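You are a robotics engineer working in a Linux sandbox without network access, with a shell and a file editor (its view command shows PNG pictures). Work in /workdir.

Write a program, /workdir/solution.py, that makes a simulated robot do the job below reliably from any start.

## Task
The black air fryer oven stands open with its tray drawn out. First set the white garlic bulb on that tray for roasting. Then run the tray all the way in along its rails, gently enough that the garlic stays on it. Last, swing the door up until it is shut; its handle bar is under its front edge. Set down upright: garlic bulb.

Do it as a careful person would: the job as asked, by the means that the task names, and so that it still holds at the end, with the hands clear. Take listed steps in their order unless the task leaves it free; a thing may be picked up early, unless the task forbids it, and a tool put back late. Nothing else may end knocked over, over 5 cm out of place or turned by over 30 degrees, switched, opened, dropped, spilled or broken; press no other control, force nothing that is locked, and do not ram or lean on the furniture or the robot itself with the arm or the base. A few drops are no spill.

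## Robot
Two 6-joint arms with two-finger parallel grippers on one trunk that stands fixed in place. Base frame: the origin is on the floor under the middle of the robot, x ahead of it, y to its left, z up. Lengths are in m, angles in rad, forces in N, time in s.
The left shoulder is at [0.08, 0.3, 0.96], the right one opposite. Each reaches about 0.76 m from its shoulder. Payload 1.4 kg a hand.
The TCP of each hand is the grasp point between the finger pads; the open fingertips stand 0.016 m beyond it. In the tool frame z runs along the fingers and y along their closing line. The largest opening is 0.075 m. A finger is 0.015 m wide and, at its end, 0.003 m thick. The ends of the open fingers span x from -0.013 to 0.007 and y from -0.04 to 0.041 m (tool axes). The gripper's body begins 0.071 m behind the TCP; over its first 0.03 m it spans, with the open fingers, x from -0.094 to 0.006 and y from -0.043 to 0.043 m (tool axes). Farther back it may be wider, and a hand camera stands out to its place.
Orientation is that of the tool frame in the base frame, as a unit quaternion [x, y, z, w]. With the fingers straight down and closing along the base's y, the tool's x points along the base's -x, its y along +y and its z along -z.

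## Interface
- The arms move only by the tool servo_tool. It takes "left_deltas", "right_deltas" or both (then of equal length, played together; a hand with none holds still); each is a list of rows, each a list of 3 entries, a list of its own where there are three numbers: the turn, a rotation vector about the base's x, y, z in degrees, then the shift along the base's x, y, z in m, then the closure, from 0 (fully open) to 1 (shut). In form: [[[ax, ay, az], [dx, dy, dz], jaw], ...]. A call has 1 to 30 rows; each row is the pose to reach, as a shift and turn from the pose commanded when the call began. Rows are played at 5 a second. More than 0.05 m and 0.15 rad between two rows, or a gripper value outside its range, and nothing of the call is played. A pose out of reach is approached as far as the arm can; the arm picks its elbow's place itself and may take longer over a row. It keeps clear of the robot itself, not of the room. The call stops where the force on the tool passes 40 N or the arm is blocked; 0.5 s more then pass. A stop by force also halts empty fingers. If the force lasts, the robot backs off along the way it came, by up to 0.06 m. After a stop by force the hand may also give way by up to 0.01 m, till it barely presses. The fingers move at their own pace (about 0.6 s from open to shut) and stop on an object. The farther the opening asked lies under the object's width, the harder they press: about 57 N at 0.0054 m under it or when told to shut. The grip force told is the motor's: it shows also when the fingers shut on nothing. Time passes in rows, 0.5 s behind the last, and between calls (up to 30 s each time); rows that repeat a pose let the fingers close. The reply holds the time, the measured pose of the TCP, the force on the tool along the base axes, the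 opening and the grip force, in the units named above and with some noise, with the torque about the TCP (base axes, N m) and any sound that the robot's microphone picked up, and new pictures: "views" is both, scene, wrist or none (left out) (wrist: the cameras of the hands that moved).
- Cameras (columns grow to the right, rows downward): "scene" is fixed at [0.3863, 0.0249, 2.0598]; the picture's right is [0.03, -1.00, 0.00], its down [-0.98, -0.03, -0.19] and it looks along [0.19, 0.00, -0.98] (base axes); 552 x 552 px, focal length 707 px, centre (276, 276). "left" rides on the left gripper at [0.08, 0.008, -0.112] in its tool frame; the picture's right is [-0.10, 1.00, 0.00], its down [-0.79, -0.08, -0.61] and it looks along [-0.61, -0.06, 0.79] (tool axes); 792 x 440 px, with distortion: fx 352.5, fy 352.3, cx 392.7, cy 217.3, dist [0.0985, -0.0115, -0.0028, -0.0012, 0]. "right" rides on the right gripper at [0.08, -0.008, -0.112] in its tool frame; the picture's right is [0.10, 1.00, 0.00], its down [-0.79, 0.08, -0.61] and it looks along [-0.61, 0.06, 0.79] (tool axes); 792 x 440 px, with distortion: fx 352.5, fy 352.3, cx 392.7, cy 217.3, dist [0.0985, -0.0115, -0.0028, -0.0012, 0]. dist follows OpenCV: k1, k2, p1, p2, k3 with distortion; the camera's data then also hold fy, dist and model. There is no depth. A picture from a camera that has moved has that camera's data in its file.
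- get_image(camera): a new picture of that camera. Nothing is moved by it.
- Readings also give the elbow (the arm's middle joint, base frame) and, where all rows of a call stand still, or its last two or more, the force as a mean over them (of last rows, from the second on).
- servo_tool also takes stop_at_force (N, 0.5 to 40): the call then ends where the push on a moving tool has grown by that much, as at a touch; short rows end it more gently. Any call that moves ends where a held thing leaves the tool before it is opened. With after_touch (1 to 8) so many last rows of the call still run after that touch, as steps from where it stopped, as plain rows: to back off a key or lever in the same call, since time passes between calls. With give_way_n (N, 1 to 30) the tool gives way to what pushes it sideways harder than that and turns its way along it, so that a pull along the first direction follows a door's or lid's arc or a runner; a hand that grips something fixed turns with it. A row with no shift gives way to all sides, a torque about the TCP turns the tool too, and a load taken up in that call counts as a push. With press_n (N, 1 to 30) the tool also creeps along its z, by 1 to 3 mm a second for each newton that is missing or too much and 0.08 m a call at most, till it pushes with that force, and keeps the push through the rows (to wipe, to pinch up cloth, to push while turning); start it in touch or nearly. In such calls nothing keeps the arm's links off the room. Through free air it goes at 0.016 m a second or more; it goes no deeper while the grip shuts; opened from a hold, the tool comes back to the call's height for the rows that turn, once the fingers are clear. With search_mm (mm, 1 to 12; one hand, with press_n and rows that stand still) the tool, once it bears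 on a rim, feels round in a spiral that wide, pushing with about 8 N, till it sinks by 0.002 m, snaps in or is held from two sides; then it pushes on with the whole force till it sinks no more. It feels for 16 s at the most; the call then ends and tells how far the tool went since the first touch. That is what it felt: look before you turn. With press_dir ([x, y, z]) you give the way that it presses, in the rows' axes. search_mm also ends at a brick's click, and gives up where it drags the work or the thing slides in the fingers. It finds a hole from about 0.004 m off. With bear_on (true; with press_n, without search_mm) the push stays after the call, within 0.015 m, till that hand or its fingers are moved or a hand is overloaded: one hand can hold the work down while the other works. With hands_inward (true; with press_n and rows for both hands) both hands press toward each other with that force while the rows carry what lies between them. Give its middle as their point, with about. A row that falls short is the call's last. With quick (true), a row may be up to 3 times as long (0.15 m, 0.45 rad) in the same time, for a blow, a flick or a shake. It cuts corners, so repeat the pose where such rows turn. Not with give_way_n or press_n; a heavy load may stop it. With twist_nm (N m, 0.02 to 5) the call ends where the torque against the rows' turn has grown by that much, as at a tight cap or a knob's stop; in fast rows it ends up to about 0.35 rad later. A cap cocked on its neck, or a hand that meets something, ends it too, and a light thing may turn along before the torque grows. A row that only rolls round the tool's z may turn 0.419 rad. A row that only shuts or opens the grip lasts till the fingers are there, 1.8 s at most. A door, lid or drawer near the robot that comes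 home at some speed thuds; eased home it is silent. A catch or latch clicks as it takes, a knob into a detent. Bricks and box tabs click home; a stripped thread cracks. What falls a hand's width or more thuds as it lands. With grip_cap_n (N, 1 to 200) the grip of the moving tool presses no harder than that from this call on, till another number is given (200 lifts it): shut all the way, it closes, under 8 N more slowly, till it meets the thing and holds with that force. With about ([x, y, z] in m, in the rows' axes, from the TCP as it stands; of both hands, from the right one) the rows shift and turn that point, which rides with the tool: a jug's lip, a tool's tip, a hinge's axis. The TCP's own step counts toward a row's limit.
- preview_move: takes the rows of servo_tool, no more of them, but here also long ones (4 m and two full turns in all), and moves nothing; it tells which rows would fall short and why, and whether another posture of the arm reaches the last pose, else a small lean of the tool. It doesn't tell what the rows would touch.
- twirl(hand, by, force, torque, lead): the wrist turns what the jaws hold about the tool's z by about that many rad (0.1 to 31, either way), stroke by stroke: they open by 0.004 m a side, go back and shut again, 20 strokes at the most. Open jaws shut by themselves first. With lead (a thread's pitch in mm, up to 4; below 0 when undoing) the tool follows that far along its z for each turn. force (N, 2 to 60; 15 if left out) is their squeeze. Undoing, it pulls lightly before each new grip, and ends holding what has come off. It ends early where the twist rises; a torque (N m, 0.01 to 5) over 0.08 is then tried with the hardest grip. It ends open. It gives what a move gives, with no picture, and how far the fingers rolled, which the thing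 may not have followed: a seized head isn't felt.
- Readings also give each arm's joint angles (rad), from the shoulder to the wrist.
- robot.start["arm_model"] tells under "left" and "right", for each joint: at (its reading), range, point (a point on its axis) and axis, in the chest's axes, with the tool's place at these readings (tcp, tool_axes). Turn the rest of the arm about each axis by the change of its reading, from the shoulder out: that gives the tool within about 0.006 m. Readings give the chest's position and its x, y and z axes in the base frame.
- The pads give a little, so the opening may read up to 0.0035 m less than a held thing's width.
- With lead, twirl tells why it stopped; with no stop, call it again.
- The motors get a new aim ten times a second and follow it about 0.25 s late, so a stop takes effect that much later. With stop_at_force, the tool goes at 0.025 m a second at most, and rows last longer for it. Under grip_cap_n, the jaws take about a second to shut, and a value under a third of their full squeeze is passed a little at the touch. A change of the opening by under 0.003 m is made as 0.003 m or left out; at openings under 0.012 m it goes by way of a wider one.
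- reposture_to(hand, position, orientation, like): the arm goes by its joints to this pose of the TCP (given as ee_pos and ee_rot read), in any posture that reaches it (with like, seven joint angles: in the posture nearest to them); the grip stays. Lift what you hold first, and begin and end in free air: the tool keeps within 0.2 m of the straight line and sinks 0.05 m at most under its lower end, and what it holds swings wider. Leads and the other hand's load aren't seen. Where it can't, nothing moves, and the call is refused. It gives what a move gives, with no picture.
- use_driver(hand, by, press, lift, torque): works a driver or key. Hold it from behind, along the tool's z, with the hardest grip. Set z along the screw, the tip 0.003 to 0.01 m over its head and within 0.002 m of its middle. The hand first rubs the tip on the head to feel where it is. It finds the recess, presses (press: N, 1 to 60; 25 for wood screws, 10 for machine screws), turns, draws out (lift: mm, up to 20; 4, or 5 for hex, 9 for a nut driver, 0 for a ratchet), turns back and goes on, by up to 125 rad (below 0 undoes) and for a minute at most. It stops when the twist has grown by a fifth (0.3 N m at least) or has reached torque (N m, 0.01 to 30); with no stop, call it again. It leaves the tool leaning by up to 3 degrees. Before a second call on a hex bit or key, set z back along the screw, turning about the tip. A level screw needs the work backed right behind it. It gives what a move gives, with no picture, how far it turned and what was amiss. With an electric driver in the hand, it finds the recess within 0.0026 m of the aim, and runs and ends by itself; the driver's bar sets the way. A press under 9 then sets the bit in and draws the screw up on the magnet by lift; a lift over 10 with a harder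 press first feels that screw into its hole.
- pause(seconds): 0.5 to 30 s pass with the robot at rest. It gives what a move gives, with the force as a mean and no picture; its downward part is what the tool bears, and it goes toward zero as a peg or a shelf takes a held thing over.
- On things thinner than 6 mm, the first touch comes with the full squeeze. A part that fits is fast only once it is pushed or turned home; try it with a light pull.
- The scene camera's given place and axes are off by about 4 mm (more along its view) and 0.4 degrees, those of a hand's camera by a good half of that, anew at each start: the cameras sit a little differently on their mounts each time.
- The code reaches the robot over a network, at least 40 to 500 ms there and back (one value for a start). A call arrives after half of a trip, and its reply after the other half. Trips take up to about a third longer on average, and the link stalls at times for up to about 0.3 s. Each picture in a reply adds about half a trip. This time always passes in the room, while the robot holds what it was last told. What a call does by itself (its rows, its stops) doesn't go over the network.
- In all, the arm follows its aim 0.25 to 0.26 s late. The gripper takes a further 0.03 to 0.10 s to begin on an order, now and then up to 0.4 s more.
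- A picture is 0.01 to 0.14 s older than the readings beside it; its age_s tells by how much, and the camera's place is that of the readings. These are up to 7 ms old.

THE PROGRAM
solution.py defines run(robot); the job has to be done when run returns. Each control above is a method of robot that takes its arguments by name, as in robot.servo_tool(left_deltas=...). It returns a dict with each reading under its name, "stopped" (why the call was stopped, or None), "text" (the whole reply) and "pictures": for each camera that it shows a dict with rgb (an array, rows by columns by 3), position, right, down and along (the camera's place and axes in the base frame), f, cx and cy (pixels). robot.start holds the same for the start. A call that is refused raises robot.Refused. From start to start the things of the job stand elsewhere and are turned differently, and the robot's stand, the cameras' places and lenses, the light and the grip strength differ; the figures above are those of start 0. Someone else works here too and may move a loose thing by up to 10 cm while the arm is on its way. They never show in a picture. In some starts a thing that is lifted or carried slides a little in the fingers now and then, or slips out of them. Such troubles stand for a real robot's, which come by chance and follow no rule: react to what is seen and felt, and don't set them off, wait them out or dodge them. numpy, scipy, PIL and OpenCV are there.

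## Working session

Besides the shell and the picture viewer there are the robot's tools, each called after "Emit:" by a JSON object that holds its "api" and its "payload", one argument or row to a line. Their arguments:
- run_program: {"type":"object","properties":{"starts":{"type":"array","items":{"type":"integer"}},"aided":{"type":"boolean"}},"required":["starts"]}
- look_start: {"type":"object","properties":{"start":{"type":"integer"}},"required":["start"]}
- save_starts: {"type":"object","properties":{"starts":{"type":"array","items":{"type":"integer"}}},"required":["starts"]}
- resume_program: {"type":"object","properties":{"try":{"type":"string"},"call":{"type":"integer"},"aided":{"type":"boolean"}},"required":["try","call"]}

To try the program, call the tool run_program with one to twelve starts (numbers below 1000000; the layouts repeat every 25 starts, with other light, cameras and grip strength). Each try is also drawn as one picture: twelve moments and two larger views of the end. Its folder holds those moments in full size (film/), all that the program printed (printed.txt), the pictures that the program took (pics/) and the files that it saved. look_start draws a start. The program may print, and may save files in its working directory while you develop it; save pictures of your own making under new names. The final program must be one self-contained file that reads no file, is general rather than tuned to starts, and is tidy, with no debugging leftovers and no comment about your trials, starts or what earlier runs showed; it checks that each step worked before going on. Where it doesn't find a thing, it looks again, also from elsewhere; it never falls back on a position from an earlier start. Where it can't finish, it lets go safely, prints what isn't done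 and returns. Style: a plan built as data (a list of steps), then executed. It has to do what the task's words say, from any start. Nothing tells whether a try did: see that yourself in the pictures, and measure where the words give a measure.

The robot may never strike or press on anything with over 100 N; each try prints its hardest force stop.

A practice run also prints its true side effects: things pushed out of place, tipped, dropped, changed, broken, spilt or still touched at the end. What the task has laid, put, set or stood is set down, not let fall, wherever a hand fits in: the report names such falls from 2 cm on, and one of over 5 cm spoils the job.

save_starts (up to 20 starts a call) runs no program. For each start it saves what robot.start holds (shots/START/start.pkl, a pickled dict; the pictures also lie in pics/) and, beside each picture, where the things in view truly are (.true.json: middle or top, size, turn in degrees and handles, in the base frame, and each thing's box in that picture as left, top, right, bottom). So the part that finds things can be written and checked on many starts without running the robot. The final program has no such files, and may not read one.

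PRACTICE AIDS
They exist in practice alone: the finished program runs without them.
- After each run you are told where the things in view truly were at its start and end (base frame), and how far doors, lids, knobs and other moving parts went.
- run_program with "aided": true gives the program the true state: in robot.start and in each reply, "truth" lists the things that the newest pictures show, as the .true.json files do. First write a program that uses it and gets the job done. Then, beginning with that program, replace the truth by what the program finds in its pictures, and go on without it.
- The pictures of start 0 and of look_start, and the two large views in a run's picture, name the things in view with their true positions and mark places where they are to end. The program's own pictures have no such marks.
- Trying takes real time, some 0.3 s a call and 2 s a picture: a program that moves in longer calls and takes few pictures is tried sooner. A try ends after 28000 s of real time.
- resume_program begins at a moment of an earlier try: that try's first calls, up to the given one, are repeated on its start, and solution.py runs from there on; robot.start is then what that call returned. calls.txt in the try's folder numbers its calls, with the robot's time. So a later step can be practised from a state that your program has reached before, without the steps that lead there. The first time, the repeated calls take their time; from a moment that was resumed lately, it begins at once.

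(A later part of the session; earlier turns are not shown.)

```bash
cd /workdir/runs; grep -v '^    c' 013_start1/notes.txt | grep -v 'down\|push\|carry \|survey\|grasp' | cut -c1-200; echo; grep -v '^    c' 013_start7/notes.txt | grep -v 'down\|push\|carry \|grasp' | cut -c1-200 | sed -n '14,52p'
```

```text
[5] pick right tilt [ 2.5 -4.4 -0.9] miss [15.5 -6.6 -6.4] off [-15.5   6.6   6.4] 0.62 [ 6.8 38.   2.7] [([0.649, -0.245, 0.943], 0)]
[5] carry! right 0.014 0.006 [ 6.3 42.  -0. ] [-2.  0.  5.] [-209. -270.   21.] [22.3 42.  -0. ] 0.0
[8] pick right tilt [ 2.5 -4.4 -0.9] miss [ 0.6 -0.5  0.3] off [-16.1   7.2   6.1] 0.586 [ 6.3 40.5 -0.1] [([0.649, -0.245, 0.943], 0)]
[11] pick right tilt [ 2.5 -4.4 -0.9] miss [2.6 2.2 0.7] off [-18.8   5.    5.4] 0.5 [ 6.5 42.1 -0.1] [([0.649, -0.245, 0.943], 0)]
[13] gripped [-1.8  0.   5.1] 0.044
[27] RESULT [([0.565, -0.098, 0.943], 0)]
[31] pick right tilt [ 3.2 -3.7 -1.8] miss [-5.8 -1.8  3.1] off [-11.1   7.2   2.1] 0.65 [22.4 65.5  1.4] [([0.565, -0.098, 0.943], 0)]
[31] carry! right 0.01 0.01 [22.6 72.   0. ] [-2.  0.  5.] [-200.  -310.    25.2] [-2. 16. -0.] 56.0
[36] pick right tilt [ 3.2 -3.7 -1.8] miss [10.7  4.   3.7] off [-21.8   3.1  -1.6] 0.092 [22.6 67.7 -0.3] [([0.615, -0.144, 0.943], 0)]
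[37] TROUBLE the garlic is not where it was
[38] RESULT [([0.615, -0.144, 0.943], 0)]
[44] lies [(0, 0, 0.629), (123, 0, 0.532), (123, 10, 0.53), (123, -10, 0.526), (60, -170, 0.524), (60, 180, 0.515), (123, 20, 0.514), (0, 0, 0.629)]
[44] inspect right [np.float64(-31.5), np.float64(40.5)] 0.0 0.0 0.629 [ 2.3  2.6 -2.7] [([0.615, -0.144, 0.943], 0)]
[46] pick right tilt [ 2.6 -4.  -0.2] miss [ 6.6  1.2 -4.7] off [-17.7   6.    6.7] 0.622 [17.9 20.5  0.4] [([0.615, -0.144, 0.943], 0)]
[46] carry! right 0.01 0.01 [16.5 20.   0. ] [-2.  0.  5.] [-200.  -310.    23.9] [28. 68. -0.] 48.0
[49] pick right tilt [ 2.6 -4.  -0.2] miss [-0.4  1.1  0.1] off [-17.3   4.8   6.6] 0.474 [16.2 19.8  0.1] [([0.615, -0.144, 0.943], 0)]
[53] pick right tilt [ 2.6 -4.  -0.2] miss [8.5 1.5 2.4] off [-25.8   3.3   4.2] 0.122 [16.2 24.5  0.4] [([0.615, -0.144, 0.943], 0)]
[54] TROUBLE the garlic is not where it was
[55] RESULT [([0.615, -0.144, 0.943], 0)]
[61] lies [(0, 0, 0.626), (123, 0, 0.534), (123, 10, 0.525), (123, -10, 0.521), (60, 180, 0.513), (123, 20, 0.51), (60, -170, 0.508), (0, 0, 0.626)]
[61] inspect right [np.float64(-31.5), np.float64(40.5)] 0.0 0.0 0.626 [-2.8  1.7  2.5] [([0.615, -0.144, 0.943], 0)]
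[63] pick right tilt [ 3.  -3.8 -1. ] miss [-4.8 -1.2  0.3] off [-12.5   6.1   6.3] 0.628 [17.7 43.2  1.1] [([0.615, -0.144, 0.943], 0)]
[63] carry! right 0.014 0.006 [16.5 42.  -0. ] [-2.  0.  5.] [-209. -270.   21.] [22.3 42.  -0. ] 0.0
[66] pick right tilt [ 3.  -3.8 -1. ] miss [1.4 0.7 0.2] off [-13.9   5.3   6.1] 0.625 [16.5 41.8  0.3] [([0.615, -0.144, 0.943], 0)]
[69] pick right tilt [ 3.  -3.8 -1. ] miss [1.2 1.5 0.5] off [-15.1   3.9   5.6] 0.541 [16.  42.1 -0.2] [([0.615, -0.144, 0.943], 0)]
[70] gripped [1.4 0.  4.2] 0.044
[87] pick left tilt [ 2.7 -0.4 -2.4] miss [ -2.9 -11.2   6.1] off [ 2.9 11.2 -6.1] 0.648 [-14.4  34.4   3.1] [([0.564, -0.098, 0.943], 0)]
[87] carry! left 0.014 0.012 [-13.6  34.   -0. ] [-2.  0.  5.] [-83.  50. 100.] [-6.7 34.   0. ] 0.0
[89] pick left tilt [ 2.7 -0.4 -2.4] miss [2.4 2.1 0.1] off [ 0.5  9.  -6.2] 0.637 [-13.4  33.8   0.5] [([0.564, -0.098, 0.943], 0)]
[92] pick left tilt [ 2.7 -0.4 -2.4] miss [-0.6 -0.9  0.2] off [ 1.1 10.  -6.3] 0.389 [-13.5  33.8  -0.2] [([0.564, -0.098, 0.943], 0)]
[93] gripped [-0.9 -0.   4.1] 0.05
[108] lies [(0, 0, 0.65), (60, 170, 0.498), (90, 170, 0.494), (123, 0, 0.485), (90, 180, 0.484), (123, -20, 0.483), (123, 10, 0.48), (0, 0, 0.65)]
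[108] inspect left [np.float64(-22.8), np.float64(9.2)] 0.0 0.0 0.65 [-4.4 -1.5 -3.9] [([0.692, 0.215, 1.023], 0)]
[112] sight tilt [ 2.2 -0.1 -2.4] off [ 3.5 10.6 -2.9] shift [-2.6 -0.6 -3.4] 0.587
[115] sight tilt [ 2.1  0.  -1.9] off [ 3.3 11.7 -1.5] shift [ 0.2 -1.1 -1.4] 0.711
[128] inside [107.3  49.4 100.8] 0.406 [([0.861, 0.215, 1.023], 0)] [0.0]
[130] sight tilt [ 2.4  0.3 -2.1] off [ 2.2 11.6 -1.2] shift [ 1.2  0.1 -0.2] 0.645
[134] in [-265.4   -5.1   -0.9] [-2.5  0.1 -9. ]
[135] in [-242.3   -6.4   -1. ] [-0.1  1.3 -8.9]
[136] in [-239.    -6.6   -1. ] [-0.4  1.5 -8.9]
[137] in [-235.8   -7.    -1.1] [-0.6  1.9 -8.8]
[138] in [-235.1   -5.8    0.4] [ 5.4  1.5 14. ]
[140] bar 5.1 0.014 [-244.5   -5.4   16.9]
[141] swing True 54.019 0.014 [22.4 -2.6 43.9]
[143] swing True 2.83 0.014 [3.2 2.  1.5]
  HEARD ['heard: click']
[151] sight tilt [ 2.7  0.5 -1.2] off [ 2.4 11.   1.2] shift [-0.2  0.6 -2.4] 0.756
[151] door [0.5]

[44] survey [-197.2 -333.6   21. ] 0.678 [([0.569, -0.211, 0.94], 60)]
[48] lies [(123, 0, 0.56), (60, 180, 0.559), (60, -170, 0.548), (123, 10, 0.546), (123, -10, 0.534), (60, -160, 0.522), (123, 20, 0.522), (0, 0, 0.368)]
[48] inspect right [np.float64(-47.2), np.float64(32.8)] 123.0 0.0 0.56 [ 3.1  3.9 -0.1] [([0.569, -0.211, 0.94], 60)]
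[50] pick right tilt [-2.   2.2  2.8] miss [-2.8  5.3 -3.7] off [10.8 -8.3  1.1] 0.627 [-39.9  56.3  -1.8] [([0.569, -0.211, 0.94], 60)]
[52] pick right tilt [-2.1 -0.5  2.2] miss [ 3.7 -2.3  2.1] off [ 7.1 -6.  -1. ] 0.556 [31.2 40.6 -1.1] [([0.569, -0.211, 0.94], 60)]
[52] carry! right 0.014 -0.011 [-39.2  54.    0. ] [-2.  0.  5.] [-229.  -350.    23.9] [79.5 54.   0. ] 123.0
[55] pick right tilt [-2.1 -0.5  2.2] miss [5.9 0.8 2.2] off [ 1.3 -6.8 -3.1] 0.578 [-39.6  53.3   0. ] [([0.569, -0.211, 0.94], 60)]
[58] pick right tilt [-2.1 -0.5  2.2] miss [-1.3 -1.4 -1.2] off [ 2.5 -5.5 -2. ] 0.499 [-39.7  54.2  -0.2] [([0.569, -0.211, 0.94], 60)]
[59] gripped [-1.8 -0.   2.7] 0.045
[72] RESULT [([0.557, -0.226, 0.94], 60)]
[74] survey [-220.4 -343.1   21. ] 0.658 [([0.557, -0.226, 0.94], 60)]
[78] lies [(60, -60, 0.539), (60, -50, 0.521), (123, -10, 0.509), (60, -70, 0.501), (123, 0, 0.494), (60, 170, 0.491), (60, -40, 0.48), (0, 0, 0.384)]
[78] inspect right [np.float64(-47.9), np.float64(32.1)] 60.0 -60.0 0.539 [-6.   4.   2.7] [([0.557, -0.226, 0.94], 60)]
[80] pick right tilt [-1.3  2.1  3.1] miss [-8.7  8.6 -2.6] off [ 11.4 -14.2   0.5] 0.645 [-44.   54.1  13.2] [([0.557, -0.226, 0.94], 60)]
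[80] carry! right 0.014 0.002 [-55.9  58.    0. ] [-2.  0.  5.] [-229.  -270.    21.8] [16.4  0.   0. ] 4.057
[83] pick right tilt [-1.3  2.1  3.1] miss [ 0.6 -4.6 -0.4] off [10.8 -9.5  0.9] 0.627 [-52.5  57.1   4. ] [([0.557, -0.226, 0.94], 60)]
[86] pick right tilt [-1.3  2.1  3.1] miss [ 0.5 -1.8 -0.5] off [10.3 -7.7  1.5] 0.523 [-56.1  58.    0.1] [([0.557, -0.226, 0.94], 60)]
[87] gripped [-4.1 -0.   2.9] 0.051
[100] RESULT [([0.552, -0.156, 0.943], 0)]
[102] survey [-222.5 -276.8   21. ] 0.684 [([0.552, -0.156, 0.943], 0)]
[104] pick right tilt [-3.6  0.2  0.8] miss [ 3.8 -2.7  3.5] off [ 7.2 -5.9 -2.6] 0.605 [12.  18.7 -2.5] [([0.552, -0.156, 0.943], 0)]
[104] carry! right 0.01 0.01 [15.4 20.   0. ] [-2.  0.  5.] [-200.  -310.    23.9] [21.3 68.  -0. ] 48.0
[107] pick right tilt [-3.6  0.2  0.8] miss [ 1.5 -2.6 -0.4] off [ 5.7 -3.3 -2.2] 0.528 [15.7 19.7 -0.7] [([0.552, -0.156, 0.943], 0)]
[110] pick right tilt [-3.6  0.2  0.8] miss [5.9 3.1 3.4] off [-0.2 -6.4 -5.5] 0.326 [15.3 20.5  0. ] [([0.552, -0.156, 0.943], 0)]
[111] gripped [-2.3  0.   4.5] 0.051
[123] RESULT [([0.606, -0.17, 0.931], 123)]
[125] survey [-173.  -294.8   21. ] 0.691 [([0.606, -0.17, 0.931], 123)]
[129] lies [(123, 20, 0.609), (123, 10, 0.607), (123, 0, 0.605), (123, 30, 0.578), (123, -10, 0.564), (123, 40, 0.554), (123, -20, 0.553), (0, 0, 0.411)]
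[129] inspect right [np.float64(-35.7), np.float64(44.3)] 123.0 20.0 0.609 [-5.7  3.4 -1.6] [([0.606, -0.17, 0.931], 123)]
[131] pick right tilt [-2.3  1.2  2.7] miss [-6.2  2.6 -4. ] off [10.7 -7.4 -0.4] 0.671 [-19.9  55.5  -1. ] [([0.606, -0.17, 0.931], 123)]
[133] pick right tilt [-1.4 -1.1  2.4] miss [ 2.3 -0.2 -0.3] off [ 8.4 -7.2 -0. ] 0.545 [51.3 40.6 -0.6] [([0.606, -0.17, 0.931], 123)]
[133] carry! right 0.014 -0.013 [-19.7  54.    0. ] [-2.  0.  5.] [-229. -370.   25.] [69.2 62.  -0. ] 128.989
[137] pick right tilt [-1.4 -1.1  2.4] miss [6.1 3.2 2.7] off [  2.2 -10.4  -2.8] 0.612 [-20.6  54.2  -0.7] [([0.606, -0.17, 0.931], 123)]
[142] pick right tilt [-1.4 -1.1  2.4] miss [-0.5 -3.6 -0.7] off [ 2.8 -6.8 -2.1] 0.591 [-20.3  54.2  -0.4] [([0.606, -0.17, 0.931], 123)]
[145] gripped [-1.3  0.   6.3] 0.045
[160] RESULT [([0.546, -0.242, 0.932], 105)]
[162] survey [-225.1 -372.    21. ] 0.666 [([0.546, -0.242, 0.932], 105)]
[166] lies [(90, 150, 0.55), (90, 140, 0.539), (90, 130, 0.507), (123, -20, 0.504), (90, 160, 0.5), (60, 170, 0.499), (123, -10, 0.499), (0, 0, 0.374)]
[166] inspect right [np.float64(-51.1), np.float64(20.9)] 90.0 150.0 0.55 [-1.5  2.1 -2.3] [([0.546, -0.242, 0.932], 105)]
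```

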